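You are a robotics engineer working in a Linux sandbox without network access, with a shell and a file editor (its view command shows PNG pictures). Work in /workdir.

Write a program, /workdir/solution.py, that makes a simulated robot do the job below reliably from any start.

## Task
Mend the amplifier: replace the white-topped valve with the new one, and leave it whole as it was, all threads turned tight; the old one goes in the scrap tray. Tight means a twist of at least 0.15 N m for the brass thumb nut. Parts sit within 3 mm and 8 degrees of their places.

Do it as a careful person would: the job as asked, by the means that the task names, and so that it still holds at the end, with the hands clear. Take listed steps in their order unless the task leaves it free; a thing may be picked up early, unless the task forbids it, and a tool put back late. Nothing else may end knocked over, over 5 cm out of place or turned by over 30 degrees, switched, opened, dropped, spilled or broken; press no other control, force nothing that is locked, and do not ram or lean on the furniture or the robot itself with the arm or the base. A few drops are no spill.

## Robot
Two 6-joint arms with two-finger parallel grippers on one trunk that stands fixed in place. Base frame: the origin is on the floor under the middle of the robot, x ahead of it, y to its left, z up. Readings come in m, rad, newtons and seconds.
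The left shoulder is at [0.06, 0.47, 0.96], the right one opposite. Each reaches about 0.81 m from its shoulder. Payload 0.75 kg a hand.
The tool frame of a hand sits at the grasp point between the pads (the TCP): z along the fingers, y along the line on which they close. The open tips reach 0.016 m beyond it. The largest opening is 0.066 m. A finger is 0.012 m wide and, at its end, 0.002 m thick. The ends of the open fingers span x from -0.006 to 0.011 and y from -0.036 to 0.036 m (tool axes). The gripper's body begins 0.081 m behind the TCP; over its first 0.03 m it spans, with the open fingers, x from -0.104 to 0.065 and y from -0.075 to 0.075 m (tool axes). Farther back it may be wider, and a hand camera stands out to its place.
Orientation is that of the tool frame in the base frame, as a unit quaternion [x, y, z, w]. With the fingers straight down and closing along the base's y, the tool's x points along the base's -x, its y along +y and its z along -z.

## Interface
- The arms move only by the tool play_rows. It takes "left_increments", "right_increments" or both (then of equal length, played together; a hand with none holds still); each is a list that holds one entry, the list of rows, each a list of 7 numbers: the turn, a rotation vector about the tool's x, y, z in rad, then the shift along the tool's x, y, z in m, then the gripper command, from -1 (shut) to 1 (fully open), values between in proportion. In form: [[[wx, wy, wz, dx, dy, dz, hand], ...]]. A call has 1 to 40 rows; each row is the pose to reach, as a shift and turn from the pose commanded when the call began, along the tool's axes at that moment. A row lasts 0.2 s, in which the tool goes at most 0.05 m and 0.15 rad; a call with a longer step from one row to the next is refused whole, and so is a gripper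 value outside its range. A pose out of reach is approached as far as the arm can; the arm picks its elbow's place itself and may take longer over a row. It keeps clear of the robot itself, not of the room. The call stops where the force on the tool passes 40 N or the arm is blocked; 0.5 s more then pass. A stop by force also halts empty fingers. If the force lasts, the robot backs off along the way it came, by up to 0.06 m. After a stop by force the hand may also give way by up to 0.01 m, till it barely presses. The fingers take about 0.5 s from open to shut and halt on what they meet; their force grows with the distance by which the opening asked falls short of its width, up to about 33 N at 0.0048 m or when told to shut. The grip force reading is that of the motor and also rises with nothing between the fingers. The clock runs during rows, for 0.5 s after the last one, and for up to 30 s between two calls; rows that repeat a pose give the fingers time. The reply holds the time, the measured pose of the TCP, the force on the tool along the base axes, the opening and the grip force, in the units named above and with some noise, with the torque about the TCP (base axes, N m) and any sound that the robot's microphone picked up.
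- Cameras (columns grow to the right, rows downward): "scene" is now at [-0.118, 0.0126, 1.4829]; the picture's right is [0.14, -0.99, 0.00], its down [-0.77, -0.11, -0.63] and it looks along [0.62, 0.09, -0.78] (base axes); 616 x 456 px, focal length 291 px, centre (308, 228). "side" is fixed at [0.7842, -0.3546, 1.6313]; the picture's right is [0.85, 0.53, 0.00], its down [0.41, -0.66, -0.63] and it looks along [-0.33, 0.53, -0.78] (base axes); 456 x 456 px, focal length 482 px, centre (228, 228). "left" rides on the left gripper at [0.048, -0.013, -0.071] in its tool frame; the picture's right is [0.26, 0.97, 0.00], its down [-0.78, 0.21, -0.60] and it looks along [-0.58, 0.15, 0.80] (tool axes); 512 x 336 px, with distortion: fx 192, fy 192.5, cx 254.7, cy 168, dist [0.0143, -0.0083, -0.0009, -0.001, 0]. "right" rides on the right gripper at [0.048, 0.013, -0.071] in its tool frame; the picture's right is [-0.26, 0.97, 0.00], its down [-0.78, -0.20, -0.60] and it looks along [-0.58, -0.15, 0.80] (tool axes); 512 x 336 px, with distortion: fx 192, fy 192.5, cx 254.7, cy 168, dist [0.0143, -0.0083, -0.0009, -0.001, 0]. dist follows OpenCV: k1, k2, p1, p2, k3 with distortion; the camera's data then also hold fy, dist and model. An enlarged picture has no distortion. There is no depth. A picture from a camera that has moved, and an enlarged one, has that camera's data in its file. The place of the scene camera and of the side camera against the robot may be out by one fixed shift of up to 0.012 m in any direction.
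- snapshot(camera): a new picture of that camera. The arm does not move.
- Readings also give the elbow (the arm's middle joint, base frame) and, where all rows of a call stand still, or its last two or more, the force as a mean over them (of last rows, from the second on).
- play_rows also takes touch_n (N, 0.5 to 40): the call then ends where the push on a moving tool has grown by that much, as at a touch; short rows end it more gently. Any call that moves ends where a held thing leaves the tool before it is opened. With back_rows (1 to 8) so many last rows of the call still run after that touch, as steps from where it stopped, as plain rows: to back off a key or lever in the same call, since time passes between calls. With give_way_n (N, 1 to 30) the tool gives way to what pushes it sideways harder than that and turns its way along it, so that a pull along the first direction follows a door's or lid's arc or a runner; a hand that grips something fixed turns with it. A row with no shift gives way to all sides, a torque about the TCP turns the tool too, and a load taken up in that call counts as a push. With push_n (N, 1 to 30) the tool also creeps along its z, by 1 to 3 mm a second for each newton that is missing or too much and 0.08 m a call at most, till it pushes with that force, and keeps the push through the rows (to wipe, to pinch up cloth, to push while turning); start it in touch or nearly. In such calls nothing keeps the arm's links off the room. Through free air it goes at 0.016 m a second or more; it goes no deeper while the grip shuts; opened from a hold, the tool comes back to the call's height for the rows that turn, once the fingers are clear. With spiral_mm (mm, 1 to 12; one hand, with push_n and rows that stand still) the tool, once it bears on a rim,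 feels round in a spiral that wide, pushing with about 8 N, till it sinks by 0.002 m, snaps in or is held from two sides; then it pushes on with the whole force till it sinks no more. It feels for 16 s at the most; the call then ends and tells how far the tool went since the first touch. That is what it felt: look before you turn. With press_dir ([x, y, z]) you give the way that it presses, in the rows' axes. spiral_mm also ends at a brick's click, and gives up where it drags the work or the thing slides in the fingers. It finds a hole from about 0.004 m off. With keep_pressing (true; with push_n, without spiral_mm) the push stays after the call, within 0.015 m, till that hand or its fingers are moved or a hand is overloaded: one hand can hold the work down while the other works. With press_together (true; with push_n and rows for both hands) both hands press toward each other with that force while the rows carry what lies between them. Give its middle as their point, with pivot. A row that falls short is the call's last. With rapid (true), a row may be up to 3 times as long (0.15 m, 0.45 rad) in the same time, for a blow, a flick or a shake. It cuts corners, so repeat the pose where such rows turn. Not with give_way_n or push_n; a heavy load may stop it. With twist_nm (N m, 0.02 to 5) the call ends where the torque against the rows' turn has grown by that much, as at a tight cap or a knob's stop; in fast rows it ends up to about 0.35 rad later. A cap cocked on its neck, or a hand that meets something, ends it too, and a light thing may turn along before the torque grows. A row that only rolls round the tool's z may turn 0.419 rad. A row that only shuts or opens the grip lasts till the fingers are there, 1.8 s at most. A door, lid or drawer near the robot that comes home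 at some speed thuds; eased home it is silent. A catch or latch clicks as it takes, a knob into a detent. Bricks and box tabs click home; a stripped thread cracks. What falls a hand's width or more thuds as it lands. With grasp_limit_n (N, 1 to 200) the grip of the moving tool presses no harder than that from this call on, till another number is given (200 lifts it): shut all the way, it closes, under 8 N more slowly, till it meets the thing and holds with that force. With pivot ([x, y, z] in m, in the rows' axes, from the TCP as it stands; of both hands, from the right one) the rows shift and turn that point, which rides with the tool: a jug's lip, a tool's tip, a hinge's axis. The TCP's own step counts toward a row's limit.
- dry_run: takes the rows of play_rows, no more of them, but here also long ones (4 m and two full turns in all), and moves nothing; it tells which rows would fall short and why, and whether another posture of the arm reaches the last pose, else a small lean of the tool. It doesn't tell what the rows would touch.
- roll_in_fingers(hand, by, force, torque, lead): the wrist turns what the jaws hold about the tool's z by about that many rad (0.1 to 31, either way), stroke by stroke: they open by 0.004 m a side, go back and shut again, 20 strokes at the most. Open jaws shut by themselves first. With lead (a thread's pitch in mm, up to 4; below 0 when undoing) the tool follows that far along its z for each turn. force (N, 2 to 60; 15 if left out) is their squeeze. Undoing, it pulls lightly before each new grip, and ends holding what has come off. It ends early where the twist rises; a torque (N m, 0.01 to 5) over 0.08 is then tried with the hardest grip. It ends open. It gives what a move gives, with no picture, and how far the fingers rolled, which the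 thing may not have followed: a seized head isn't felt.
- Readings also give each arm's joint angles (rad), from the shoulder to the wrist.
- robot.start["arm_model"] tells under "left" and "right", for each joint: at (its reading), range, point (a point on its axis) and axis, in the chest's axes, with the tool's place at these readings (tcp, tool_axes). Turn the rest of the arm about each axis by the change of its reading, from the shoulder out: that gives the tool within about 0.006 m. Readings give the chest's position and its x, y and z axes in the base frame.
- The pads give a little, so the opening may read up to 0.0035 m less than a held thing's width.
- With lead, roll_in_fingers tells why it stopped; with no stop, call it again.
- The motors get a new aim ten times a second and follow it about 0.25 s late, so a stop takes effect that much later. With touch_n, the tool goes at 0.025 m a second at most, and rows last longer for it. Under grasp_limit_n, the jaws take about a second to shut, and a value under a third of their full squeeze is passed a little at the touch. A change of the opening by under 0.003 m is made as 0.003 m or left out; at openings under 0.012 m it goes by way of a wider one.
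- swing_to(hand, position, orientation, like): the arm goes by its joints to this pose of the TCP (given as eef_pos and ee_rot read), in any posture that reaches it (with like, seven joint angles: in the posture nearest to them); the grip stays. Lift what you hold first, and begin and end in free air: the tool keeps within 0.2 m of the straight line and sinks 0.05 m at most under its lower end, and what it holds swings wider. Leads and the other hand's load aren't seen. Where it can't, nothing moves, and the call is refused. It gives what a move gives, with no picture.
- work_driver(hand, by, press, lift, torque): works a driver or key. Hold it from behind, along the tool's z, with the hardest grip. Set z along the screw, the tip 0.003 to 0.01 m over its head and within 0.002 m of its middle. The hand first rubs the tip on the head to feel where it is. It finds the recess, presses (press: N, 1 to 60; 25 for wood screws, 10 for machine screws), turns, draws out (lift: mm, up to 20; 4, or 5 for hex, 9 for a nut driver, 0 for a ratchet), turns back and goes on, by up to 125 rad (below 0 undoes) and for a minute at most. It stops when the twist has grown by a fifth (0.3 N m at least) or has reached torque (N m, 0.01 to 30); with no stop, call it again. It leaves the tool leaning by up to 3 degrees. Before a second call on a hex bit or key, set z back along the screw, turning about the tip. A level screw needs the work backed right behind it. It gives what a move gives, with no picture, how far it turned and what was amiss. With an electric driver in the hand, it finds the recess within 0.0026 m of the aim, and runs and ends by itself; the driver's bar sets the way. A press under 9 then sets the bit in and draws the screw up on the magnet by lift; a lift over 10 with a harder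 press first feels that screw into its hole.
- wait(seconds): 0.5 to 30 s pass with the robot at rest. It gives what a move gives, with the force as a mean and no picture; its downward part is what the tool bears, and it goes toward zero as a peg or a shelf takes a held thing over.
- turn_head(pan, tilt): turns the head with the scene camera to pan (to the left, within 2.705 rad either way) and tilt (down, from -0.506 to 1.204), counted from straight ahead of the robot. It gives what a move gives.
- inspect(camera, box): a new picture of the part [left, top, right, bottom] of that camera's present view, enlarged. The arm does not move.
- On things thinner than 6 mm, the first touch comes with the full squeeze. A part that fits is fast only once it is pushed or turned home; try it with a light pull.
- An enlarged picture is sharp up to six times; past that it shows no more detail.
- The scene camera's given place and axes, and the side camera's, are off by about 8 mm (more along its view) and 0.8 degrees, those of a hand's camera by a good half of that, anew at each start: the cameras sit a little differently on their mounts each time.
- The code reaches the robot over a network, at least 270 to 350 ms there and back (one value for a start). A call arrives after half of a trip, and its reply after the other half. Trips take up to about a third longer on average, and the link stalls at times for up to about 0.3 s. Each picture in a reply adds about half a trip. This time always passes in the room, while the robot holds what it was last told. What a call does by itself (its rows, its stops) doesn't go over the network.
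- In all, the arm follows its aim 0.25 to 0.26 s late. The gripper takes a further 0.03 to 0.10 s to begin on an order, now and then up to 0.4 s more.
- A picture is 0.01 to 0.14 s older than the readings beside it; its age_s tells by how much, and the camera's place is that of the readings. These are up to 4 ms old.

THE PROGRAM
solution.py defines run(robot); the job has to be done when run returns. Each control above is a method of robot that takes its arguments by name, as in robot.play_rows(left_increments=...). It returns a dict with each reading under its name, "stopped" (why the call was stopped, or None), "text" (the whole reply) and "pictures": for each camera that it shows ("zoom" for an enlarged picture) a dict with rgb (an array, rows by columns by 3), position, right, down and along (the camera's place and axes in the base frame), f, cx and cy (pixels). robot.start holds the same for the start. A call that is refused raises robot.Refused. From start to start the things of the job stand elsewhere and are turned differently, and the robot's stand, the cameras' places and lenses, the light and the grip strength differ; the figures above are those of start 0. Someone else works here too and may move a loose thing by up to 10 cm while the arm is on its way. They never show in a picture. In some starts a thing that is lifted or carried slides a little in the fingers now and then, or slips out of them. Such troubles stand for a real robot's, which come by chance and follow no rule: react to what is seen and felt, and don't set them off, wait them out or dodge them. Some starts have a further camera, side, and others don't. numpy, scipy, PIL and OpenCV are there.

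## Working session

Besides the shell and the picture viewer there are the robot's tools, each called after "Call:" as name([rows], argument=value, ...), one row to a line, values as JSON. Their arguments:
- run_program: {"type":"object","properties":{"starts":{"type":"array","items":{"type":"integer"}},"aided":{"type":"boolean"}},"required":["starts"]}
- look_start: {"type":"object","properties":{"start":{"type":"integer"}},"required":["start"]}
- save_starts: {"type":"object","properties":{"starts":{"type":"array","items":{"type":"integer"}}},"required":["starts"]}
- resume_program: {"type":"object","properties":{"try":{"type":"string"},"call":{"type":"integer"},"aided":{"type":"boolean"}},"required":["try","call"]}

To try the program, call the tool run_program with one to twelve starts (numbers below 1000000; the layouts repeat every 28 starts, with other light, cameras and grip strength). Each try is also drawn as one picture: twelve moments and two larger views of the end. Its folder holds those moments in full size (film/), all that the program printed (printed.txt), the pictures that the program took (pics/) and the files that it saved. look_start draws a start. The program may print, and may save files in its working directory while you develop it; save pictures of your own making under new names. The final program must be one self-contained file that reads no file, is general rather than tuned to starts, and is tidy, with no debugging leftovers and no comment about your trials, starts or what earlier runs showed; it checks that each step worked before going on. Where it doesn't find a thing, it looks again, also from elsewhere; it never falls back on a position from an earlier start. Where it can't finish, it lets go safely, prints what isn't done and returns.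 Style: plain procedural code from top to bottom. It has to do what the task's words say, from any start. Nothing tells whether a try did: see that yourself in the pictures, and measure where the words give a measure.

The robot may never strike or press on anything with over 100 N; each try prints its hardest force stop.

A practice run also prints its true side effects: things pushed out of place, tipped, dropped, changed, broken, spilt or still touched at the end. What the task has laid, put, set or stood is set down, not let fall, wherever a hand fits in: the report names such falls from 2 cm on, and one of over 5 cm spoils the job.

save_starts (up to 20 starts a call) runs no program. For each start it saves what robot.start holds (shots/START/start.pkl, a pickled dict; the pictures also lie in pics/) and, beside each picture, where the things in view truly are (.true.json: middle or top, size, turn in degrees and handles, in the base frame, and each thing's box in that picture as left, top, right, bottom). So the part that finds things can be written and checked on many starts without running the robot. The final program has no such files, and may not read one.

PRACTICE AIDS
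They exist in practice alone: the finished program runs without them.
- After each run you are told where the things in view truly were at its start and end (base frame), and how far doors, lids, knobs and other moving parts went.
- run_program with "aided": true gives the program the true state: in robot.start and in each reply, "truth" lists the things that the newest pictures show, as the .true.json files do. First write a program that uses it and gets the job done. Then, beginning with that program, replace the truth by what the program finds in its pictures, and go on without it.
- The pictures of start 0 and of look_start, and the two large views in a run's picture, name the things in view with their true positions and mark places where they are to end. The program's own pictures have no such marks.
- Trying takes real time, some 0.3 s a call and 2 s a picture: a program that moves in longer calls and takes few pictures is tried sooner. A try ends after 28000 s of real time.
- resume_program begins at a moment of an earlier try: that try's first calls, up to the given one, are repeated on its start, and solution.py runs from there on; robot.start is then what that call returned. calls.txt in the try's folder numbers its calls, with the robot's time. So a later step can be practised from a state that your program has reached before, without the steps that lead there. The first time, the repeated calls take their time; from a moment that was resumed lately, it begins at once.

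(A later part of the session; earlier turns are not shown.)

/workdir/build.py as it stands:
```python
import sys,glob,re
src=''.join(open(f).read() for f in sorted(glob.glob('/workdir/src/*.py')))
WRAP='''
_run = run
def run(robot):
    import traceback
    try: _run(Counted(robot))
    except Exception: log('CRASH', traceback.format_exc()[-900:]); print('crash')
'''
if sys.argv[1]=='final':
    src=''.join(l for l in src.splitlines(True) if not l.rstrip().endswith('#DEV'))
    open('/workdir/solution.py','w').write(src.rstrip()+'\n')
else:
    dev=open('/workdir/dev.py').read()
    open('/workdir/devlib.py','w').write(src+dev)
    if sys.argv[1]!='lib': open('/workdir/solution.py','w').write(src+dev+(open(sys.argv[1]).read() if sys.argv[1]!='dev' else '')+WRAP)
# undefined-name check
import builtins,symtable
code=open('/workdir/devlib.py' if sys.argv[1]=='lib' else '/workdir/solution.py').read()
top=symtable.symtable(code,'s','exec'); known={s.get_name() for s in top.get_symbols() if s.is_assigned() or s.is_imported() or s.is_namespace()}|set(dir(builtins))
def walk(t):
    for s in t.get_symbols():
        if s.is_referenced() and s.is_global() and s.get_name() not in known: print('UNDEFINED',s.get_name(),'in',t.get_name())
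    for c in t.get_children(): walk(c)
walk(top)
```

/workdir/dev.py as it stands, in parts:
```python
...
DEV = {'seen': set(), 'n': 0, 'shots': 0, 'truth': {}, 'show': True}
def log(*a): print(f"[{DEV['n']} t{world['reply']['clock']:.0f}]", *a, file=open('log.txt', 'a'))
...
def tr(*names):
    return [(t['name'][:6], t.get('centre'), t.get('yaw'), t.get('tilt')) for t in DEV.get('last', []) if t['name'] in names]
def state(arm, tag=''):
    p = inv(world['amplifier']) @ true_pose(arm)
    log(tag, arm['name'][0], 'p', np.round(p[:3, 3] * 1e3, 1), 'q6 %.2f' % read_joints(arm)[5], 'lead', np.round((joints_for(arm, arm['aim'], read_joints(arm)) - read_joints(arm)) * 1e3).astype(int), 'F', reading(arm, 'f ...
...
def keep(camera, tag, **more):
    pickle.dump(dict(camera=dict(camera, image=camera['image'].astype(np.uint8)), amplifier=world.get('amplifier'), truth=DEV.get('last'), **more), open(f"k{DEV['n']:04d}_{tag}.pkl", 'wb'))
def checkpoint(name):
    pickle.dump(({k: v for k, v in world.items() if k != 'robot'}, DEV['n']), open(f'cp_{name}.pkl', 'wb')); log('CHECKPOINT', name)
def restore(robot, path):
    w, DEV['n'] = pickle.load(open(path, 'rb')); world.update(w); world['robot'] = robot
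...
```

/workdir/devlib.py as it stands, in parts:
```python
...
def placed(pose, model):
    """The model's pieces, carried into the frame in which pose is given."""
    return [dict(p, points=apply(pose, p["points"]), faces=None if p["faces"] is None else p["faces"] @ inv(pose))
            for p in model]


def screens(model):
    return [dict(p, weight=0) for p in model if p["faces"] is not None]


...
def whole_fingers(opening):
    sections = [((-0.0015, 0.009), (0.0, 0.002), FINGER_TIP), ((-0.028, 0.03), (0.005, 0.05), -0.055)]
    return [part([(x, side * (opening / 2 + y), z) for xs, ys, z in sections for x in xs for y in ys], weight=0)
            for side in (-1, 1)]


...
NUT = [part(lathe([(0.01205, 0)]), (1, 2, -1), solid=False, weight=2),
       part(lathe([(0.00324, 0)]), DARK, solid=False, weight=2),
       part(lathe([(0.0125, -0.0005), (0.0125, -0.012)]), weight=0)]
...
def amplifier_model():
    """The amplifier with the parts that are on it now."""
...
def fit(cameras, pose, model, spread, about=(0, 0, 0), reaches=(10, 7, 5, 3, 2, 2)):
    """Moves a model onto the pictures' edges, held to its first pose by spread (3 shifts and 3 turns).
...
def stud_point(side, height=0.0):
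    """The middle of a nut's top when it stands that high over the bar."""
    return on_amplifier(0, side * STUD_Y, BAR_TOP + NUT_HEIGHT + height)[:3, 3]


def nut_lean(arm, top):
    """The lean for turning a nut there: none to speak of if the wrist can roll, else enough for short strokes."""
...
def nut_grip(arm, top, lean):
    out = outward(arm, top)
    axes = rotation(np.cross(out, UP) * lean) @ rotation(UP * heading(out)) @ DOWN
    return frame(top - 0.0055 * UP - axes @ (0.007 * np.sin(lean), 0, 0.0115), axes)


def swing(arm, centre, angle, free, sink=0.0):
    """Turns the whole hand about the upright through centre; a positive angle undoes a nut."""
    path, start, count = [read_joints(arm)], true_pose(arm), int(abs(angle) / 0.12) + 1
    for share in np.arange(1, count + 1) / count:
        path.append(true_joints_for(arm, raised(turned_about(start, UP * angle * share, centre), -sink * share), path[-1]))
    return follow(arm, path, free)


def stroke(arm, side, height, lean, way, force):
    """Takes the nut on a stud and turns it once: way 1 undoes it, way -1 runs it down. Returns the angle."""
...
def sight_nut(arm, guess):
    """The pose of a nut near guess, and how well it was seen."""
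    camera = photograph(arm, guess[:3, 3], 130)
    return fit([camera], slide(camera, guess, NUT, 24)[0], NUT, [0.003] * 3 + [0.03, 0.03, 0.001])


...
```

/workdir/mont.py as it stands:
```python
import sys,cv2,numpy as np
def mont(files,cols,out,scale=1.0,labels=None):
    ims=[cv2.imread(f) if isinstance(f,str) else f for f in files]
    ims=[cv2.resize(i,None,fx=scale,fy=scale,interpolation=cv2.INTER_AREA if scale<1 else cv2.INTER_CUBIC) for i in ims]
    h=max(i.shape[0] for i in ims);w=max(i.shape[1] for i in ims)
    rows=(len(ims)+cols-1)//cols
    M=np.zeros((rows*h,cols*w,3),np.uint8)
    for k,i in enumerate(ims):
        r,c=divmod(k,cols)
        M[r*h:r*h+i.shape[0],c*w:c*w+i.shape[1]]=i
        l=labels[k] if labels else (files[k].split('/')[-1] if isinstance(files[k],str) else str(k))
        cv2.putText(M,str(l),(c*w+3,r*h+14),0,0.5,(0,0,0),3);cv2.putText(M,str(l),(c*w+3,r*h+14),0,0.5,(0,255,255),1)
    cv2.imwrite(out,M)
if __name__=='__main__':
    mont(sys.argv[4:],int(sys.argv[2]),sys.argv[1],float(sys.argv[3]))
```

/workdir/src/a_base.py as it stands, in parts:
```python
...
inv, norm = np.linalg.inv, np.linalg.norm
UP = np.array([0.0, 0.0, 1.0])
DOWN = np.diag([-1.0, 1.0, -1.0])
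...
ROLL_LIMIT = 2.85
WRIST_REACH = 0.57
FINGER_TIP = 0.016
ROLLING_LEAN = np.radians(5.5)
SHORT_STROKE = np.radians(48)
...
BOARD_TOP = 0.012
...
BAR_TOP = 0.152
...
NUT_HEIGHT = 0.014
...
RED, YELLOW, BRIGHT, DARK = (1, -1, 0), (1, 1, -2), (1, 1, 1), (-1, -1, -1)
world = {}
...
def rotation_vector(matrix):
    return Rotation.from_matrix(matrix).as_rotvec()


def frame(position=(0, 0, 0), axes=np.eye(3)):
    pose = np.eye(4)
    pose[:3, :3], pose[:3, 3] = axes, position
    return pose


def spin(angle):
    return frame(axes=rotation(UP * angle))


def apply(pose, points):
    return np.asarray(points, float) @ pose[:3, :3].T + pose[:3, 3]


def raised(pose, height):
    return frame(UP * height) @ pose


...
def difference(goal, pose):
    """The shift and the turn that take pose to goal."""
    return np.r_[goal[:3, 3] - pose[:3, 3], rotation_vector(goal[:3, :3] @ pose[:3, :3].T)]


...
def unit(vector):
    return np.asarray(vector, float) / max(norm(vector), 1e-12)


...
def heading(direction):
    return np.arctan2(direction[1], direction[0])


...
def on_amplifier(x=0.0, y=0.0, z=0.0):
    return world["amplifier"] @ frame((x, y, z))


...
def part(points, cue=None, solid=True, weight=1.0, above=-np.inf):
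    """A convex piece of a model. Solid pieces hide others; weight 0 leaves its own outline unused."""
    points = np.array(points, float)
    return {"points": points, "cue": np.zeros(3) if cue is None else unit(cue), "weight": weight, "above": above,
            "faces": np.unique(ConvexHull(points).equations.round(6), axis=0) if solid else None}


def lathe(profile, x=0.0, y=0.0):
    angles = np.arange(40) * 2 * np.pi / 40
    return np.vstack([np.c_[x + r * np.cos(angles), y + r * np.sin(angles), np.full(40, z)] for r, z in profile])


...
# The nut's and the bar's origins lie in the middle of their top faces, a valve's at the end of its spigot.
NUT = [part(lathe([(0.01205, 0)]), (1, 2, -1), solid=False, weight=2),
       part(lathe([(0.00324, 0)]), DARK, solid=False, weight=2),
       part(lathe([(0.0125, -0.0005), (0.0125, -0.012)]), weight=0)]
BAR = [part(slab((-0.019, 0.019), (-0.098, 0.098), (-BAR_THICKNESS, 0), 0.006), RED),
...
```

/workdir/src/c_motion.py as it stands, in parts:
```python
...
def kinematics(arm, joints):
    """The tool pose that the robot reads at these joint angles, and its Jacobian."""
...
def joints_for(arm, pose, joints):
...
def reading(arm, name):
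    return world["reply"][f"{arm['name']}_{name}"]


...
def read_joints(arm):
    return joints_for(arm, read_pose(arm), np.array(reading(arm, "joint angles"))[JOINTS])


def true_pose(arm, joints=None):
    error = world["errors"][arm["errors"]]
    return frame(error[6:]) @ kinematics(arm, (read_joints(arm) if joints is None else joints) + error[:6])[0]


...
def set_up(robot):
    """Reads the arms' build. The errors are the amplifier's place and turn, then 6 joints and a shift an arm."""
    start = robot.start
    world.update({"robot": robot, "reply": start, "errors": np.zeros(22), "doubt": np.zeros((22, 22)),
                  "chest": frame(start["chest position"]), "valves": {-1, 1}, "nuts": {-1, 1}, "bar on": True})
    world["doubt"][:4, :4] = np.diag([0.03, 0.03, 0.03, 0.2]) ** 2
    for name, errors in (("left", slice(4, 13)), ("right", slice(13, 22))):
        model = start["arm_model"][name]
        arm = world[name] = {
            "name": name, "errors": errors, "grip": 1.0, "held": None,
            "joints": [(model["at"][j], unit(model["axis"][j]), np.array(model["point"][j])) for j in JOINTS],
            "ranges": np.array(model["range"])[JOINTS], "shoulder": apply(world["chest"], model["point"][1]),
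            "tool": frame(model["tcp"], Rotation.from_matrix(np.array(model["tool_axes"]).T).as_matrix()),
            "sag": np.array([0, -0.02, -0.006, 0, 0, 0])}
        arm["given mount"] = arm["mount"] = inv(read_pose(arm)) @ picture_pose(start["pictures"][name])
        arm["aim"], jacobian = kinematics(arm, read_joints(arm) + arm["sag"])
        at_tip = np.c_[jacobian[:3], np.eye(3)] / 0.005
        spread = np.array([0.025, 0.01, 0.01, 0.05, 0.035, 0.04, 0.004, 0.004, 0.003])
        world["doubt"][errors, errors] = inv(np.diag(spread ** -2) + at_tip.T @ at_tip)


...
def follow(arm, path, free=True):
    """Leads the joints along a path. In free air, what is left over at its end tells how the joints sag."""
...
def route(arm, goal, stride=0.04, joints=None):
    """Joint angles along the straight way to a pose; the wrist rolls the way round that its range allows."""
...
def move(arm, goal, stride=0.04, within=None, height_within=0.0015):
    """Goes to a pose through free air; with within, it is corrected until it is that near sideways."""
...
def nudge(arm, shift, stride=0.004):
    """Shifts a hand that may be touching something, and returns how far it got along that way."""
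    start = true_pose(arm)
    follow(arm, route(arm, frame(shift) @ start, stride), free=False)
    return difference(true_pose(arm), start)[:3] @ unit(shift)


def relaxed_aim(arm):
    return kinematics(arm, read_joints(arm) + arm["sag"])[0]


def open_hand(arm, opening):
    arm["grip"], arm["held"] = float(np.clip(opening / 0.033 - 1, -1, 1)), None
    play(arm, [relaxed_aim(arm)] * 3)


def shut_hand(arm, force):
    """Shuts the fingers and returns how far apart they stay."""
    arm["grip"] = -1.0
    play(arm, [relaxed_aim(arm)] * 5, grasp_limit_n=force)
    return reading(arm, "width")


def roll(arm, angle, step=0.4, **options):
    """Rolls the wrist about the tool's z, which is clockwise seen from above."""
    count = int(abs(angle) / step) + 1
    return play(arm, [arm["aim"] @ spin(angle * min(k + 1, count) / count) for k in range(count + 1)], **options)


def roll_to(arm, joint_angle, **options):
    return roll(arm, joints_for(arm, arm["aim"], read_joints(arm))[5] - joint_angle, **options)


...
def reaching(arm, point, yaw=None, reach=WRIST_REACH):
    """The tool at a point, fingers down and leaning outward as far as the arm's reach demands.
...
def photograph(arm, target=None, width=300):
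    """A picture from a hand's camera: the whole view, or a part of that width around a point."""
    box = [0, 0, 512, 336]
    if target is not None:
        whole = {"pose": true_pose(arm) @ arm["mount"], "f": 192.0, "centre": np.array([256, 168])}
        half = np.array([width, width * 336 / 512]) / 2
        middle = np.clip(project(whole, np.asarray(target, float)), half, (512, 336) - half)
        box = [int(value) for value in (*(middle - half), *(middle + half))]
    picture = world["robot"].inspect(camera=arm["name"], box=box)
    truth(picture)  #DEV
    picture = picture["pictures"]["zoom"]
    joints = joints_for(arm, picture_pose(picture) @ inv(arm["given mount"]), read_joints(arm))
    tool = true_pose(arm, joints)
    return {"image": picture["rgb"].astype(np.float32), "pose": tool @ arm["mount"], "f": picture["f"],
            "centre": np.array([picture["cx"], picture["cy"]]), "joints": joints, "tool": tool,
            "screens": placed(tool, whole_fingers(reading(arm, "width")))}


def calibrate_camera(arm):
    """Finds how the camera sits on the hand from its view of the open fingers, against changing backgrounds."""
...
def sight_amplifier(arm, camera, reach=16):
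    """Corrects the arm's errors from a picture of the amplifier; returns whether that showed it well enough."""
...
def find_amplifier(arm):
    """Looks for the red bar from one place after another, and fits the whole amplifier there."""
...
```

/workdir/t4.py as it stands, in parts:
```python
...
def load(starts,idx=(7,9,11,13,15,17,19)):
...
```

View /workdir/v/a.png

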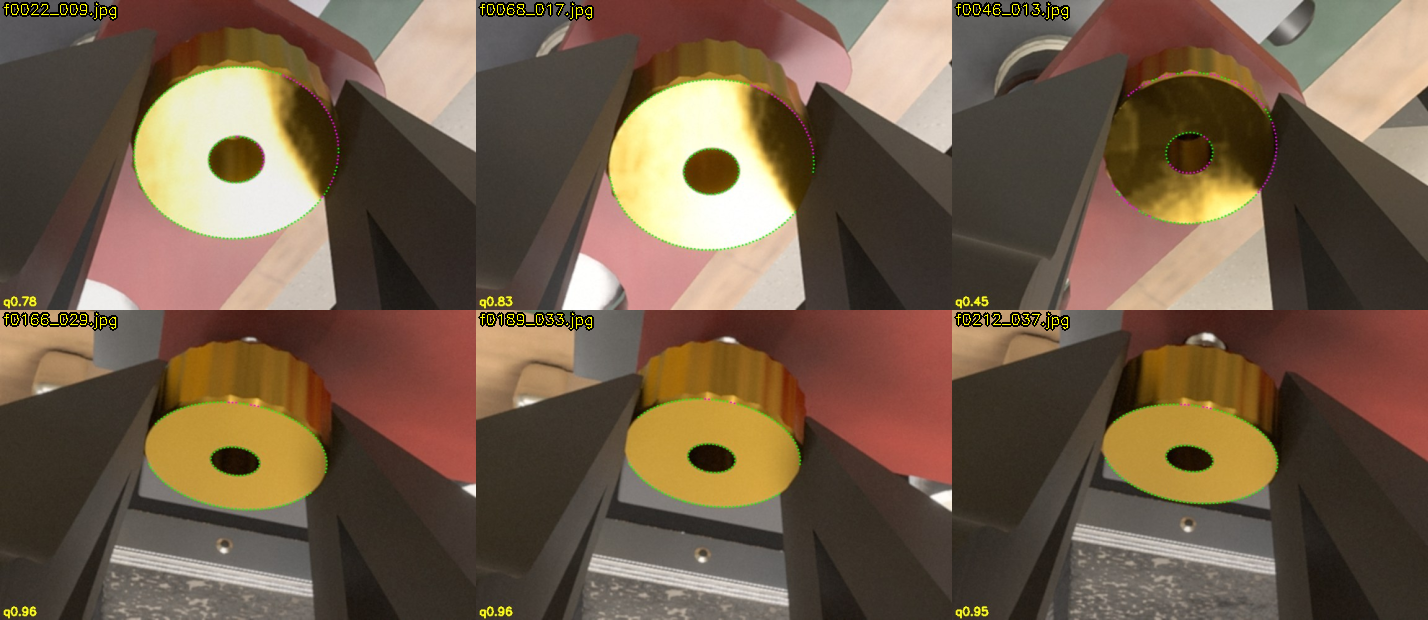

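```bash
cd /workdir && python3 - <<'E'
s=open('src/c_motion.py').read()
s=s.replace('''        arm["aim"], jacobian = kinematics(arm, read_joints(arm) + arm["sag"])
''','''        arm["aim"], jacobian = kinematics(arm, read_joints(arm))
''')
s=s.replace('''def relaxed_aim(arm):''','''def within_reach(arm, pose):
    """The pose, drawn toward the shoulder as far as the arm's reach demands."""
    wrist = apply(pose, (0, 0, -0.2)) - arm["shoulder"]
    excess = max(norm(wrist[:2]) - np.sqrt(WRIST_REACH ** 2 - wrist[2] ** 2), 0)
    return frame(-excess * unit(wrist * (1, 1, 0))) @ pose


def travel(arm, goal, height=TRAVEL_HEIGHT):
    """Goes up, across and down to a pose."""
    for pose in (true_pose(arm), goal):
        if pose[2, 3] < height - 0.01:
            move(arm, within_reach(arm, raised(pose, height - pose[2, 3])))
    move(arm, goal)


def advance(arm, shift, give=0.003):
    """Advances in short steps until something holds the hand back; returns whether that happened."""
    path, least = route(arm, frame(shift) @ true_pose(arm), 0.0025), 0.002
    for before, after in zip(path, path[1:]):
        stop = follow(arm, [before, after], free=False)
        lag = difference(true_pose(arm, after), true_pose(arm))[:3] @ unit(shift)
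        log('   advance', np.round(true_pose(arm)[:3, 3] * 1e3, 1), np.round(lag * 1e3, 1), reading(arm, 'force'))  #DEV
        least = min(least, lag)
        if stop or lag > least + give:
            return True
    return False


def holding(arm, point, yaw):
    """The tool pose that has the held thing upright at a point, with the hand at that yaw."""
    tool = inv(arm["held"])
    return frame(point) @ spin(yaw + np.pi / 2 - heading(tool[:3, 1])) @ tool


def relaxed_aim(arm):''')
open('src/c_motion.py','w').write(s)
s=open('src/a_base.py').read()
s=s.replace('''FINGER_TIP = 0.016
''','''TRAVEL_HEIGHT = 1.0
FINGER_TIP = 0.016
''',1)
s=s.replace('''NUT = [part(lathe([(0.01205, 0)]), (1, 2, -1), solid=False, weight=2),
       part(lathe([(0.00324, 0)]), DARK, solid=False, weight=2),
       part(lathe([(0.0125, -0.0005), (0.0125, -0.012)]), weight=0)]''','''NUT = [part(lathe([(0.01205, 0)]), solid=False, weight=2),
       part(lathe([(0.00324, 0)]), solid=False, weight=2),
       part(lathe([(0.0123, -0.0005), (0.0123, -0.011)]), YELLOW, weight=0.2)]''')
open('src/a_base.py','w').write(s)
E
cat > e5.py <<'E'
def peek(arm, side, h, tag):
    p,q = sight_nut(arm, frame(stud_point(side,h))); d=(inv(frame(stud_point(side)))@p)
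    state(arm, tag); t=[x for x in tr('brass thumb nut') if abs(x[1][1]-stud_point(side)[1])<.03]
    log('     nut', np.round(d[:3,3]*1e3,1), np.round(np.degrees(rotation_vector(d[:3,:3])),1), 'q%.2f'%q, t and t[0][1:])
    return d[2,3]
def run(robot):
    set_up(robot); L, R = world['left'], world['right']
    move(R, reaching(R, (0.3, -0.3, 1.08), 0)); move(L, reaching(L, (0.36, 0.12, 1.11), 0))
    calibrate_camera(L); find_amplifier(L)
    side = 1; lean = nut_lean(L, stud_point(side)); log('lean', np.degrees(lean))
    for h in (0.07, 0.025):
        move(L, nut_grip(L, stud_point(side, h), lean))
        sight_amplifier(L, photograph(L, on_amplifier(0, side * 0.06, BAR_TOP)[:3, 3]))
    for a in (-2.8,-1.4,0,1.4,2.8):
        roll_to(L,a); keep(photograph(L, on_amplifier(0, side * 0.07, BAR_TOP)[:3, 3]),'roll',arm={k:v for k,v in L.items()})
    log('sag',L['sag'])
    open_hand(L, 0.038); roll_to(L,-ROLL_LIMIT); move(L, nut_grip(L, stud_point(side), lean)@spin(ROLL_LIMIT), 0.01, 0.001)
    h = 0
    for k in range(30):
        h += stroke(L, side, h, lean, 1, 200 if k == 0 else 8) / 2 / np.pi * 0.001
        if k<2 or h>.005: peek(L, side, h, f'stroke {k} h {h*1e3:.1f}')
        if h > 0.005:
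            nudge(L, 0.02 * UP); state(L,'lifted')
            if reading(L,'width')>.018: break
        open_hand(L, 0.038)
    shut_hand(L,20)
    p,q=sight_nut(L,true_pose(L)@frame((0,0,.006),DOWN)); L['held']=inv(true_pose(L))@p; log('held',L['held'][:3,3]*1e3,L['held'][:3,2],q)
    for a in (2.8,0):
        roll_to(L,a); keep(photograph(L, on_amplifier(0, side * 0.07, BAR_TOP)[:3, 3]),'stud')
    checkpoint('off')
    spot=on_amplifier(-.06,.205,BOARD_TOP+NUT_HEIGHT)[:3,3]
    travel(L,holding(L,spot+.04*UP,0)); keep(photograph(L),'park'); move(L,holding(L,spot+.008*UP,0),.01); log(advance(L,-.02*UP)); state(L,'down')
    lay=true_pose(L)@L['held']; log('lay',(inv(world['amplifier'])@lay)[:3,3]*1e3); open_hand(L,.045); move(L,raised(true_pose(L),.04))
    p,q=sight_nut(L,lay); log('seen',(inv(world['amplifier'])@p)[:3,3]*1e3,q,p[:3,3],tr('brass thumb nut')); keep(photograph(L),'parked'); log('sag',L['sag'])
E
python3 build.py e5.py
```

```text
(no output)
```

Call:
run_program(starts=[3,0,11,2], aided=true)

```text
start 3: the program ran to its end; ended at 158 s after 89 calls; force stops 0; side effects: none; picture: runs/023_start3/film.png
truly, at the start (base frame, m): retainer bar middle [0.33, 0.09, 0.928], turned -90.0 degrees; valve middle [0.33, 0.122, 0.882], turned -90.0 degrees; valve middle [0.503, -0.137, 0.795], turned 13.0 degrees; brass thumb nut middle [0.33, 0.175, 0.939], turned -90.0 degrees; brass thumb nut middle [0.33, 0.005, 0.939], turned -90.0 degrees; white-topped valve middle [0.33, 0.058, 0.882], turned -90.0 degrees; scrap top [0.341, -0.164, 0.796], turned 88.0 degrees; scrap tray middle [0.341, -0.164, 0.807], turned 88.0 degrees; amplifier chassis middle [0.364, 0.09, 0.865], turned -90.0 degrees; service work board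 middle [0.36, 0.08, 0.793], turned -90.0 degrees; cavity cover middle [0.653, 0.14, 0.932], turned -90.0 degrees; yellow guitar plug middle [0.559, -0.175, 0.787], turned 64.0 degrees; lithium cell middle [0.55, -0.28, 0.819], turned -10.0 degrees
truly, at the end (base frame, m): retainer bar middle [0.33, 0.09, 0.928], turned -90.0 degrees; valve middle [0.33, 0.122, 0.882], turned -90.0 degrees; valve middle [0.503, -0.137, 0.795], turned 13.0 degrees; brass thumb nut middle [0.272, 0.293, 0.799], turned -158.0 degrees; brass thumb nut middle [0.33, 0.005, 0.939], turned -90.0 degrees; white-topped valve middle [0.33, 0.058, 0.882], turned -90.0 degrees; scrap top [0.341, -0.164, 0.796], turned 88.0 degrees; amplifier chassis middle [0.364, 0.09, 0.865], turned -90.0 degrees; service work board middle [0.36, 0.08, 0.793], turned -90.0 degrees; truss rod wrench middle [0.551, 0.429, 0.8], turned -8.0 degrees; scrap tray middle [0.341, -0.164, 0.807], turned 88.0 degrees; job sheet middle [0.35, -0.415, 0.781], its own corners [[0.266, -0.382, 0.78], [0.291, -0.484, 0.781], [0.434, -0.448, 0.78], [0.409, -0.346, 0.78]], 100% lying open; amplifier leaflet middle [0.347, 0.627, 0.913], turned -86.0 degrees; dusting cloth middle [0.599, 0.442, 0.842], its own corners [[0.557, 0.438, 0.81], [0.603, 0.392, 0.838], [0.66, 0.46, 0.845], [0.602, 0.422, 0.843]], 66% lying open; lithium cell middle [0.55, -0.28, 0.819], turned -10.0 degrees; lithium cell middle [0.55, -0.34, 0.819], turned 30.0 degrees

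start 0: the program ran to its end; ended at 170 s after 94 calls; force stops 0; side effects: none; picture: runs/023_start0/film.png
truly, at the start (base frame, m): retainer bar middle [0.43, 0.14, 0.928], turned -90.0 degrees; valve middle [0.43, 0.172, 0.882], turned -90.0 degrees; valve middle [0.563, -0.112, 0.806], turned -53.0 degrees; brass thumb nut middle [0.43, 0.225, 0.939], turned -90.0 degrees; brass thumb nut middle [0.43, 0.055, 0.939], turned -90.0 degrees; white-topped valve middle [0.43, 0.108, 0.882], turned -90.0 degrees; scrap top [0.4, -0.07, 0.796], turned -90.0 degrees; scrap tray middle [0.4, -0.07, 0.807], turned -90.0 degrees; amplifier chassis middle [0.464, 0.14, 0.865], turned -90.0 degrees; service work board middle [0.46, 0.13, 0.793], turned -90.0 degrees
truly, at the end (base frame, m): retainer bar middle [0.43, 0.14, 0.928], turned -90.0 degrees; valve middle [0.43, 0.172, 0.882], turned -90.0 degrees; valve middle [0.563, -0.112, 0.806], turned -53.0 degrees; brass thumb nut middle [0.368, 0.344, 0.799], turned -157.0 degrees; brass thumb nut middle [0.43, 0.055, 0.939], turned -90.0 degrees; white-topped valve middle [0.43, 0.108, 0.882], turned -90.0 degrees; scrap top [0.4, -0.07, 0.796], turned -90.0 degrees; amplifier chassis middle [0.464, 0.14, 0.865], turned -90.0 degrees; service work board middle [0.46, 0.13, 0.793], turned -90.0 degrees; truss rod wrench middle [0.651, 0.479, 0.8], turned -8.0 degrees; amplifier leaflet middle [0.461, 0.646, 0.913], turned -94.0 degrees; job sheet middle [0.45, -0.365, 0.781], its own corners [[0.365, -0.332, 0.78], [0.391, -0.434, 0.781], [0.534, -0.398, 0.78], [0.509, -0.296, 0.78]], 100% lying open; dusting cloth middle [0.699, 0.492, 0.842], its own corners [[0.657, 0.488, 0.81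], [0.704, 0.442, 0.838], [0.76, 0.51, 0.845], [0.702, 0.472, 0.843]], 66% lying open; polishing rag middle [0.731, 0.47, 0.843], its own corners [[0.659, 0.469, 0.843], [0.736, 0.438, 0.817], [0.791, 0.477, 0.822], [0.731, 0.475, 0.845]], 80% lying open; fret eraser box middle [0.725, 0.488, 0.817], turned -90.0 degrees; scrap tray middle [0.4, -0.07, 0.807], turned -90.0 degrees

start 11: the program ran to its end; ended at 162 s after 93 calls; force stops 0; side effects: none; picture: runs/023_start11/film.png
truly, at the start (base frame, m): retainer bar middle [0.33, 0.14, 0.928], turned -90.0 degrees; valve middle [0.33, 0.172, 0.882], turned -90.0 degrees; valve middle [0.251, 0.115, 0.806], turned -22.0 degrees; brass thumb nut middle [0.33, 0.225, 0.939], turned -90.0 degrees; brass thumb nut middle [0.33, 0.055, 0.939], turned -90.0 degrees; white-topped valve middle [0.33, 0.108, 0.882], turned -90.0 degrees; scrap top [0.347, -0.138, 0.796], turned 130.0 degrees; scrap tray middle [0.347, -0.138, 0.807], turned 130.0 degrees; amplifier chassis middle [0.364, 0.14, 0.865], turned -90.0 degrees; service work board middle [0.36, 0.13, 0.793], turned -90.0 degrees; lithium cell middle [0.55, -0.23, 0.819], turned -10.0 degrees; yellow guitar plug middle [0.559, -0.125, 0.787], turned 62.0 degrees; cavity cover middle [0.653, 0.19, 0.932], turned -90.0 degrees
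truly, at the end (base frame, m): retainer bar middle [0.33, 0.14, 0.928], turned -90.0 degrees; valve middle [0.33, 0.172, 0.882], turned -90.0 degrees; valve middle [0.252, 0.114, 0.806], turned -25.0 degrees; brass thumb nut middle [0.273, 0.345, 0.799], turned -157.0 degrees; brass thumb nut middle [0.33, 0.055, 0.939], turned -90.0 degrees; white-topped valve middle [0.33, 0.108, 0.882], turned -90.0 degrees; scrap top [0.347, -0.138, 0.796], turned 130.0 degrees; amplifier chassis middle [0.364, 0.14, 0.865], turned -90.0 degrees; service work board middle [0.36, 0.13, 0.793], turned -90.0 degrees; truss rod wrench middle [0.551, 0.479, 0.8], turned -8.0 degrees; job sheet middle [0.35, -0.365, 0.781], its own corners [[0.266, -0.332, 0.78], [0.291, -0.434, 0.781], [0.434, -0.398, 0.78], [0.409, -0.296, 0.78]], 100% lying open; amplifier leaflet middle [0.356, 0.663, 0.913], turned -85.0 degrees; scrap tray middle [0.347, -0.138, 0.807], turned 130.0 degrees; dusting cloth middle [0.599, 0.492, 0.842], its own corners [[0.557, 0.488, 0.81], [0.603, 0.442, 0.838], [0.66, 0.51, 0.845], [0.602, 0.472, 0.843]], 66% lying open; lithium cell middle [0.55, -0.29, 0.819], turned 30.0 degrees; mixing cup middle [0.52, -0.4, 0.808], turned -90.0 degrees

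start 2: the program ran to its end; ended at 161 s after 89 calls; force stops 0; side effects: none; picture: runs/023_start2/film.png
truly, at the start (base frame, m): retainer bar middle [0.48, 0.14, 0.928], turned -90.0 degrees; valve middle [0.48, 0.172, 0.882], turned -90.0 degrees; valve middle [0.664, -0.116, 0.795], turned 33.0 degrees; brass thumb nut middle [0.48, 0.225, 0.939], turned -90.0 degrees; brass thumb nut middle [0.48, 0.055, 0.939], turned -90.0 degrees; white-topped valve middle [0.48, 0.108, 0.882], turned -90.0 degrees; scrap top [0.45, -0.07, 0.796], turned -90.0 degrees; scrap tray middle [0.45, -0.07, 0.807], turned -90.0 degrees; amplifier chassis middle [0.514, 0.14, 0.865], turned -90.0 degrees; service work board middle [0.51, 0.13, 0.793], turned -90.0 degrees
truly, at the end (base frame, m): retainer bar middle [0.48, 0.14, 0.928], turned -90.0 degrees; valve middle [0.48, 0.172, 0.882], turned -90.0 degrees; valve middle [0.664, -0.116, 0.795], turned 33.0 degrees; brass thumb nut middle [0.421, 0.342, 0.799], turned -157.0 degrees; brass thumb nut middle [0.48, 0.055, 0.939], turned -90.0 degrees; white-topped valve middle [0.48, 0.108, 0.882], turned -90.0 degrees; scrap top [0.45, -0.07, 0.796], turned -90.0 degrees; amplifier chassis middle [0.514, 0.14, 0.865], turned -90.0 degrees; service work board middle [0.51, 0.13, 0.793], turned -90.0 degrees; truss rod wrench middle [0.701, 0.479, 0.8], turned -8.0 degrees; amplifier leaflet middle [0.517, 0.65, 0.913], turned -90.0 degrees; dusting cloth middle [0.749, 0.492, 0.842], its own corners [[0.707, 0.488, 0.81], [0.753, 0.442, 0.838], [0.81, 0.51, 0.845], [0.752, 0.472, 0.843]], 66% lying open; job sheet middle [0.5, -0.365, 0.781], its own corners [[0.416, -0.332, 0.78],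 [0.441, -0.434, 0.781], [0.584, -0.398, 0.78], [0.559, -0.296, 0.78]], 100% lying open; polishing rag middle [0.781, 0.47, 0.843], its own corners [[0.709, 0.469, 0.843], [0.786, 0.438, 0.817], [0.841, 0.477, 0.822], [0.781, 0.475, 0.845]], 80% lying open; fret eraser box middle [0.775, 0.488, 0.817], turned -90.0 degrees; scrap tray middle [0.45, -0.07, 0.807], turned -90.0 degrees
```

```bash
cd /workdir && grep -v "fingers\|candidate\|gripped\|move \|surprise" runs/023_start0/log.txt | cut -c1-175; for s in 3 11 2; do grep "sag\|held\|lay\|seen\|lifted" runs/023_start$s/log.txt | grep -v SAID| cut -c1-150; done
cat > t7.py <<'E'
from devlib import *
import glob
DEV['show']=False
world.update(valves={-1,1},nuts={-1,1}); world['bar on']=True
for d in sorted(glob.glob('runs/023_*')):
    rows=[]
    for f in sorted(glob.glob(d+'/k*_roll.pkl')):
        k=pickle.load(open(f,'rb')); c=k['camera']; c['image']=c['image'].astype(np.float32); A=k['amplifier']
        mid=apply(inv(A),c['tool'][:3,3])
        P,q=fit([c],A,amplifier_model(),[.004]*3+[.03]*3,mid)
        s=difference(A@inv(P)@c['tool'],c['tool']); R=c['tool'][:3,:3]
        rows.append((s,R)); print(d[-8:],'%.1f'%c['joints'][5],np.round(s[:3]*1e3,1),np.round(np.degrees(s[3:]),2),'%.2f'%q)
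    for part_,sc in ((slice(0,3),1e3),(slice(3,6),57.3)):
        M=np.vstack([np.c_[np.eye(3),R[:,:2]] for s,R in rows]); b=np.concatenate([s[part_] for s,R in rows]); x=np.linalg.lstsq(M,b,rcond=None)[0]
        print('   world',np.round(x[:3]*sc,2),'tool xy',np.round(x[3:]*sc,2),'res %.2f'%((M@x-b).std()*sc))
E
python3 t7.py
```

```text
[7 t9] lean 0.0
[9 t13] amp 0.94
[11 t16] amp 0.91
[21 t28] sag [ 0.0009 -0.0119  0.0012 -0.0031  0.0026  0.0019]
[30 t46] stroke 0 h 0.9 l p [ -0.4  85.9 172.4] q6 2.84 lead [ 3 -7  2 -6  0 10] F [3.1, -2.7, 1.6] T [0.1, 0.0, -0.04] w 0.0223 33.0
[30 t46]      nut [-1.2 -0.2  0.1] [ 0.   0.3 -0. ] q0.68 ([0.43, 0.225, 0.94], -118.0, 0)
[38 t63] stroke 1 h 1.8 l p [  0.6  84.8 174.5] q6 2.84 lead [ 1 -8  0 -5 -3  9] F [1.5, -0.6, 0.6] T [0.14, 0.02, -0.07] w 0.0228 5.6
[38 t63]      nut [-1.3 -0.5  0.9] [-0.1  0.4 -0. ] q0.75 ([0.43, 0.225, 0.941], -162.0, 0)
[64 t122] stroke 5 h 5.4 l p [  0.4  84.3 177.2] q6 2.85 lead [ 2 -7 -3 -4 -1  4] F [4.5, -2.3, 2.1] T [0.12, 0.37, -0.04] w 0.0228 6.0
[64 t122]      nut [-1.4 -0.4  4.6] [-0.1  0.3 -0. ] q0.73 ([0.43, 0.225, 0.944], 17.0, 0)
[65 t125] SAID left stopped in row 7 (left hand): the held thing left the tool; the commanded pose is now the measured one :: stopped in row 7 (left hand): the held thing left
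[65 t125] lifted l p [  2.4  83.6 197.3] q6 2.85 lead [0 0 0 0 0 0] F [4.7, -3.2, 2.9] T [0.2, 0.23, -0.02] w 0.0019 0.0
[72 t140] stroke 6 h 6.4 l p [  0.2  85.6 177.7] q6 2.85 lead [-1 -2 -3  1 -2  2] F [-1.8, 0.8, -0.4] T [-0.12, -0.17, 0.0] w 0.0228 9.1
[72 t140]      nut [-1.1 -0.1  5.2] [-0.3  0.1 -0. ] q0.73 ([0.43, 0.225, 0.945], -26.0, 0)
[73 t143] lifted l p [  0.2  86.  196. ] q6 2.85 lead [  1 -24 -13  -2   2   1] F [-0.7, 0.5, -8.5] T [-0.11, -0.32, 0.01] w 0.0228 9.7
[75 t145] held [-0.5772  1.5582  6.4355] [-0.0035 -0.0101 -0.9999] 0.69962325601268
[79 t149] CHECKPOINT off
[85 t159]    advance [365.9 343.8 818.8] 0.4 [2.2, -1.5, 5.6]
[86 t161]    advance [366.3 343.9 815.6] -0.5 [2.7, -1.7, 6.0]
[87 t162]    advance [365.1 344.5 812.7] -1.2 [-2.4, 0.7, 3.9]
[88 t163]    advance [365.3 344.  811.1] -0.6 [-4.2, 2.8, 9.6]
[89 t165]    advance [365.6 343.8 811. ] 1.5 [-3.4, 1.5, 14.9]
[90 t166]    advance [365.8 344.  810.8] 3.6 [-5.6, 3.2, 18.8]
[90 t166] True
[90 t166] down l p [-62.2 204.   31.5] q6 0.33 lead [ -1  26   3  -9 -20   5] F [-5.6, 3.2, 18.8] T [0.24, 0.47, 0.04] w 0.0224 19.2
[90 t166] lay [-61.6855 205.5119  25.0483]
[93 t169] seen [-62.9154 204.136   25.4134] 0.8066893781865986 [0.3652 0.3441 0.8047] [('brass ', [0.368, 0.344, 0.799], -157.0, 0), ('brass ', [0.43, 0.055, 0.939], -90.0, 0)
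[94 t169] sag [ 0.0003 -0.0015 -0.0046 -0.0069 -0.0018  0.0018]
[21 t27] sag [-0.0007 -0.0084  0.0049 -0.0002 -0.0049  0.0016]
[58 t112] lifted l p [  0.1  85.2 194.8] q6 2.84 lead [0 0 0 0 0 0] F [2.0, -2.3, 0.5] T [0.11, 0.08, 0.0] w 0.0065 0.0
[68 t131] lifted l p [ -1.4  86.3 195.9] q6 2.84 lead [  0 -28  -4   0  -2   5] F [-0.8, 0.4, -8.2] T [-0.17, -0.25, -0.01] w 0.0229 5.6
[70 t133] held [-0.4336  1.9304  6.8482] [ 0.0053  0.0001 -1.    ] 0.5825887469588323
[85 t154] lay [-59.2209 206.1216  25.5401]
[88 t157] seen [-60.0408 204.2624  25.8718] 0.8004753392923538 [0.273  0.2939 0.8042] [('brass ', [0.272, 0.293, 0.799], -158.0, 0), ('brass ', [0.33,
[89 t157] sag [-0.0038 -0.0071  0.003  -0.0034 -0.0012 -0.0009]
[21 t28] sag [ 0.0026 -0.0059 -0.0001 -0.0045 -0.0029  0.0038]
[61 t116] lifted l p [  0.   84.9 198.3] q6 2.83 lead [0 0 0 0 0 0] F [2.0, -1.3, 0.1] T [-0.01, -0.01, -0.02] w 0.0067 0.0
[71 t135] lifted l p [ -0.9  84.1 199.1] q6 2.86 lead [  1 -21 -10   1   4  -5] F [0.2, 0.1, -7.8] T [-0.18, -0.27, -0.04] w 0.0229 5.3
[73 t137] held [ 0.7569 -0.2225  6.7573] [ 0.0038 -0.0072 -1.    ] 0.6457312566815432
[89 t158] lay [-57.7276 202.975   23.1571]
[92 t161] seen [-57.7709 203.3708  24.5609] 0.8148553342806816 [0.2703 0.3452 0.8053] [('brass ', [0.273, 0.345, 0.799], -157.0, 0), ('brass ', [0.33,
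[93 t161] sag [-0.0051  0.001  -0.0017 -0.0043  0.0009 -0.003 ]
[21 t28] sag [ 0.0035 -0.01   -0.0048 -0.0061 -0.0004  0.0002]
[60 t116] lifted l p [  0.7  85.3 197.3] q6 2.84 lead [0 0 0 0 0 0] F [-4.6, 2.5, -1.9] T [-0.14, -0.28, 0.0] w 0.0 8.4
[68 t134] lifted l p [ -0.7  85.8 198.5] q6 2.85 lead [  2 -24 -16   1   9  -2] F [-0.6, 0.5, -7.6] T [-0.19, -0.21, 0.0] w 0.0229 4.4
[70 t136] held [0.7891 1.2223 7.3341] [ 0.0029 -0.0115 -0.9999] 0.5707640333378582
[85 t156] lay [-58.8352 203.4699  25.3115]
[88 t159] seen [-59.1421 202.4109  25.3349] 0.8296642160251833 [0.4167 0.3422 0.8039] [('brass ', [0.421, 0.342, 0.799], -157.0, 0), ('brass ', [0.48,
[89 t159] sag [ 0.002  -0.0022 -0.0023 -0.0062 -0.0011  0.0046]
3_start0 -2.8 [0.7 0.9 0.3] [-0.22 -0.09 -0.01] 0.77
3_start0 -1.4 [-0.2  0.8  0.1] [-0.06 -0.17  0.02] 0.89
3_start0 -0.0 [-0. -0.  0.] [ 0.   -0.05 -0.02] 0.89
3_start0 1.4 [0.7 0.1 0.1] [-0.08  0.06  0.  ] 0.90
3_start0 2.8 [ 0.9  0.7 -0. ] [-0.16 -0.09 -0.04] 0.70
   world [0.36 0.42 0.11] tool xy [ 0.11 -0.57] res 0.08
   world [-0.09 -0.07 -0.01] tool xy [-0.08  0.07] res 0.02
_start11 -2.8 [-1.6  1.4  0.1] [-0.05 -0.6  -0.13] 0.82
_start11 -1.4 [-1.3  0.1  0.4] [ 0.04 -0.07 -0.  ] 0.87
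_start11 -0.0 [-0.1 -0.1  0. ] [ 0.07  0.03 -0.02] 0.92
_start11 1.4 [0.  1.4 0.1] [-0.03  0.08  0.01] 0.92
_start11 2.8 [-1.   1.9 -0.1] [-0.06  0.01  0.04] 0.79
   world [-0.74  0.85  0.11] tool xy [-1.   -0.21] res 0.11
   world [ 0.   -0.1  -0.02] tool xy [-0.    0.16] res 0.12
3_start2 -2.8 [ 0.5  1.2 -0.1] [-0.13 -0.01  0.03] 0.82
3_start2 -1.4 [-0.3  0.8  0. ] [-0.07 -0.09  0.08] 0.92
3_start2 -0.0 [-0.   0.1  0. ] [ 0.02 -0.04  0.03] 0.94
3_start2 1.4 [ 0.8 -0.  -0.2] [0.07 0.11 0.06] 0.92
3_start2 2.8 [ 0.6  0.6 -0. ] [-0.   -0.18 -0.05] 0.79
   world [ 0.28  0.48 -0.05] tool xy [ 0.09 -0.58] res 0.10
   world [-0.02 -0.04  0.03] tool xy [-0.05  0.02] res 0.06
3_start3 -2.8 [1.7 1.2 0.3] [-0.54 -0.02 -0.03] 0.77
3_start3 -1.4 [0.2 1.3 0.1] [-0.34 -0.15  0.02] 0.89
3_start3 -0.0 [-0.   0.2  0.1] [-0.06 -0.01  0.04] 0.91
3_start3 1.4 [ 1.2 -0.6  0. ] [-0.05  0.26  0.04] 0.93
3_start3 2.8 [ 2.   0.5 -0.2] [-0.42  0.43  0.05] 0.63
   world [0.92 0.46 0.06] tool xy [ 0.36 -1.  ] res 0.11
   world [-0.26  0.09  0.02] tool xy [-0.26  0.08] res 0.06
```

```bash
cd /workdir && cat > kv.py <<'E'
import pickle,sys,glob,cv2,numpy as np
from mont import mont
def img(f): return (255*(pickle.load(open(f,'rb'))['camera']['image'][...,::-1]/255.)**.8).astype(np.uint8)
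if __name__=='__main__':
    fs=[f for g in sys.argv[3:] for f in sorted(glob.glob(g))]
    mont([img(f) for f in fs],int(sys.argv[1]),'v/a.png',float(sys.argv[2]),[f[5:-4] for f in fs])
E
python3 kv.py 4 0.78 'runs/023_start0/k*stud.pkl' 'runs/023_start0/k*park*.pkl' 'runs/023_start11/k*stud.pkl' 'runs/023_start11/k*park*.pkl'; ls runs/023_start0/film
```

```text
00_0s.png
01_13s.png
02_31s.png
03_42s.png
04_54s.png
05_69s.png
06_87s.png
07_100s.png
08_116s.png
09_131s.png
10_158s.png
11_170s.png
```

View /workdir/v/a.png

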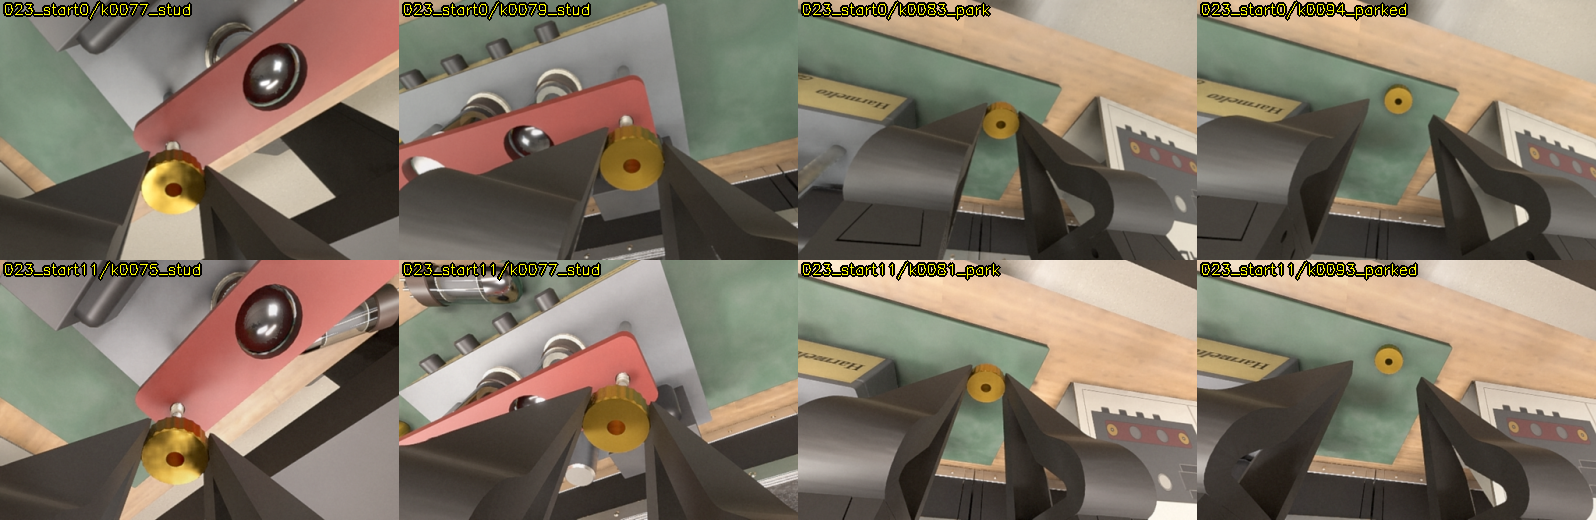

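```bash
cd /workdir && python3 - <<'E'
s=open('src/c_motion.py').read()
s=s.replace('''"screens": placed(tool, whole_fingers(reading(arm, "width")))}''','''"screens": placed(tool, whole_fingers(reading(arm, "width")))}''')
s=s.replace('np.array([0, -0.02, -0.006, 0, 0, 0])','np.array([0, -0.006, -0.002, -0.003, 0, 0])')
open('src/c_motion.py','w').write(s)
E
cat > e6.py <<'E'
def peek(arm, side, h, tag):
    p,q = sight_nut(arm, frame(stud_point(side,h))); d=(inv(frame(stud_point(side)))@p)
    state(arm, tag); t=[x for x in tr('brass thumb nut') if abs(x[1][1]-stud_point(side)[1])<.03]
    log('     nut', np.round(d[:3,3]*1e3,1), np.round(np.degrees(rotation_vector(d[:3,:3])),1), 'q%.2f'%q, t and t[0][1:])
    return d[2,3]
def run(robot):
    restore(robot,'/workdir/runs/023_start0/cp_off.pkl'); L=world['left']; side=1; world['nuts']={-1}
    move(L,raised(true_pose(L),.008)); keep(photograph(L,on_amplifier(0,.085,BAR_TOP+.003)[:3,3],60),'studzoom')
    roll_to(L,ROLL_LIMIT); yaw=heading(true_pose(L)[:3,1])-np.pi/2
    move(L,holding(L,stud_point(side,.025),yaw),.01)
    c=photograph(L, on_amplifier(0, side * 0.07, BAR_TOP)[:3, 3]); c['screens']+=screens(placed(c['tool']@L['held'],NUT)); sight_amplifier(L,c)
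    p,q=sight_nut(L,true_pose(L)@L['held']); L['held']=inv(true_pose(L))@p; log('held',L['held'][:3,3]*1e3,L['held'][:3,2],q)
    move(L,holding(L,stud_point(side,.011),yaw),.005,.0005); peek(L,side,.011,'hover'); checkpoint('hover')
    advance(L,-.012*UP,.002); peek(L,side,.006,'down')
    for i in range(4):
        swing(L,stud_point(side),-1.4,False,.0002); peek(L,side,.006,'turned')
    for k in range(9):
        open_hand(L,.038); h=max(.0053-.0009*k,0); top=stud_point(side,h); roll_to(L,ROLL_LIMIT); move(L,nut_grip(L,top,0)@spin(-ROLL_LIMIT),.01,.001)
        shut_hand(L,8)
        if k==4: checkpoint('nearly')
        stop=roll_to(L,-ROLL_LIMIT,step=.3,twist_nm=.08); peek(L,side,h,f'on {k}')
        if stop: break
    open_hand(L,.038); roll_to(L,0); move(L,nut_grip(L,stud_point(side),0),.01,.001); shut_hand(L,200); checkpoint('snug')
    for i in range(16): roll(L, 0.015); log('q6 %.4f'%read_joints(L)[5], 'lead %.1f'%((joints_for(L, L['aim'], read_joints(L)) - read_joints(L))[5]*1e3), reading(L,'torque'))
    peek(L,side,0,'end'); open_hand(L,.04)
E
python3 build.py e6.py
```

```text
(no output)
```

Call:
resume_program(try="023_start0", call=79, aided=true)

```text
start 0: the program ran to its end; ended at 319 s after 87 calls; force stops 0; side effects: none; picture: runs/024_start0/film.png
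truly, at the start (base frame, m): retainer bar middle [0.43, 0.14, 0.928], turned -90.0 degrees; valve middle [0.43, 0.172, 0.882], turned -90.0 degrees; valve middle [0.563, -0.112, 0.806], turned -53.0 degrees; brass thumb nut middle [0.43, 0.225, 0.939], turned -90.0 degrees; brass thumb nut middle [0.43, 0.055, 0.939], turned -90.0 degrees; white-topped valve middle [0.43, 0.108, 0.882], turned -90.0 degrees; scrap top [0.4, -0.07, 0.796], turned -90.0 degrees; scrap tray middle [0.4, -0.07, 0.807], turned -90.0 degrees; amplifier chassis middle [0.464, 0.14, 0.865], turned -90.0 degrees; service work board middle [0.46, 0.13, 0.793], turned -90.0 degrees
truly, at the end (base frame, m): retainer bar middle [0.43, 0.14, 0.928], turned -90.0 degrees; valve middle [0.43, 0.172, 0.882], turned -90.0 degrees; valve middle [0.563, -0.112, 0.806], turned -53.0 degrees; brass thumb nut middle [0.43, 0.225, 0.939], turned -28.0 degrees; brass thumb nut middle [0.43, 0.055, 0.939], turned -90.0 degrees; white-topped valve middle [0.43, 0.108, 0.882], turned -90.0 degrees; scrap top [0.4, -0.07, 0.796], turned -90.0 degrees; amplifier chassis middle [0.464, 0.14, 0.865], turned -90.0 degrees; service work board middle [0.46, 0.13, 0.793], turned -90.0 degrees; cavity cover middle [0.753, 0.19, 0.932], turned -90.0 degrees; scrap tray middle [0.4, -0.07, 0.807], turned -90.0 degrees; job sheet middle [0.45, -0.365, 0.781], its own corners [[0.365, -0.332, 0.78], [0.391, -0.434, 0.781], [0.534, -0.398, 0.78], [0.509, -0.296, 0.78]], 100% lying open; truss rod wrench middle [0.651, 0.479, 0.8], turned -8.0 degrees; dusting cloth middle [0.699, 0.492, 0.842], its own corners [[0.657, 0.488, 0.81], [0.704, 0.442, 0.838], [0.76, 0.51, 0.845], [0.702, 0.472, 0.843]], 66% lying open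; polishing rag middle [0.731, 0.47, 0.843], its own corners [[0.659, 0.469, 0.843], [0.736, 0.438, 0.817], [0.791, 0.477, 0.822], [0.731, 0.475, 0.845]], 80% lying open; fret eraser box middle [0.725, 0.488, 0.817], turned -90.0 degrees
```

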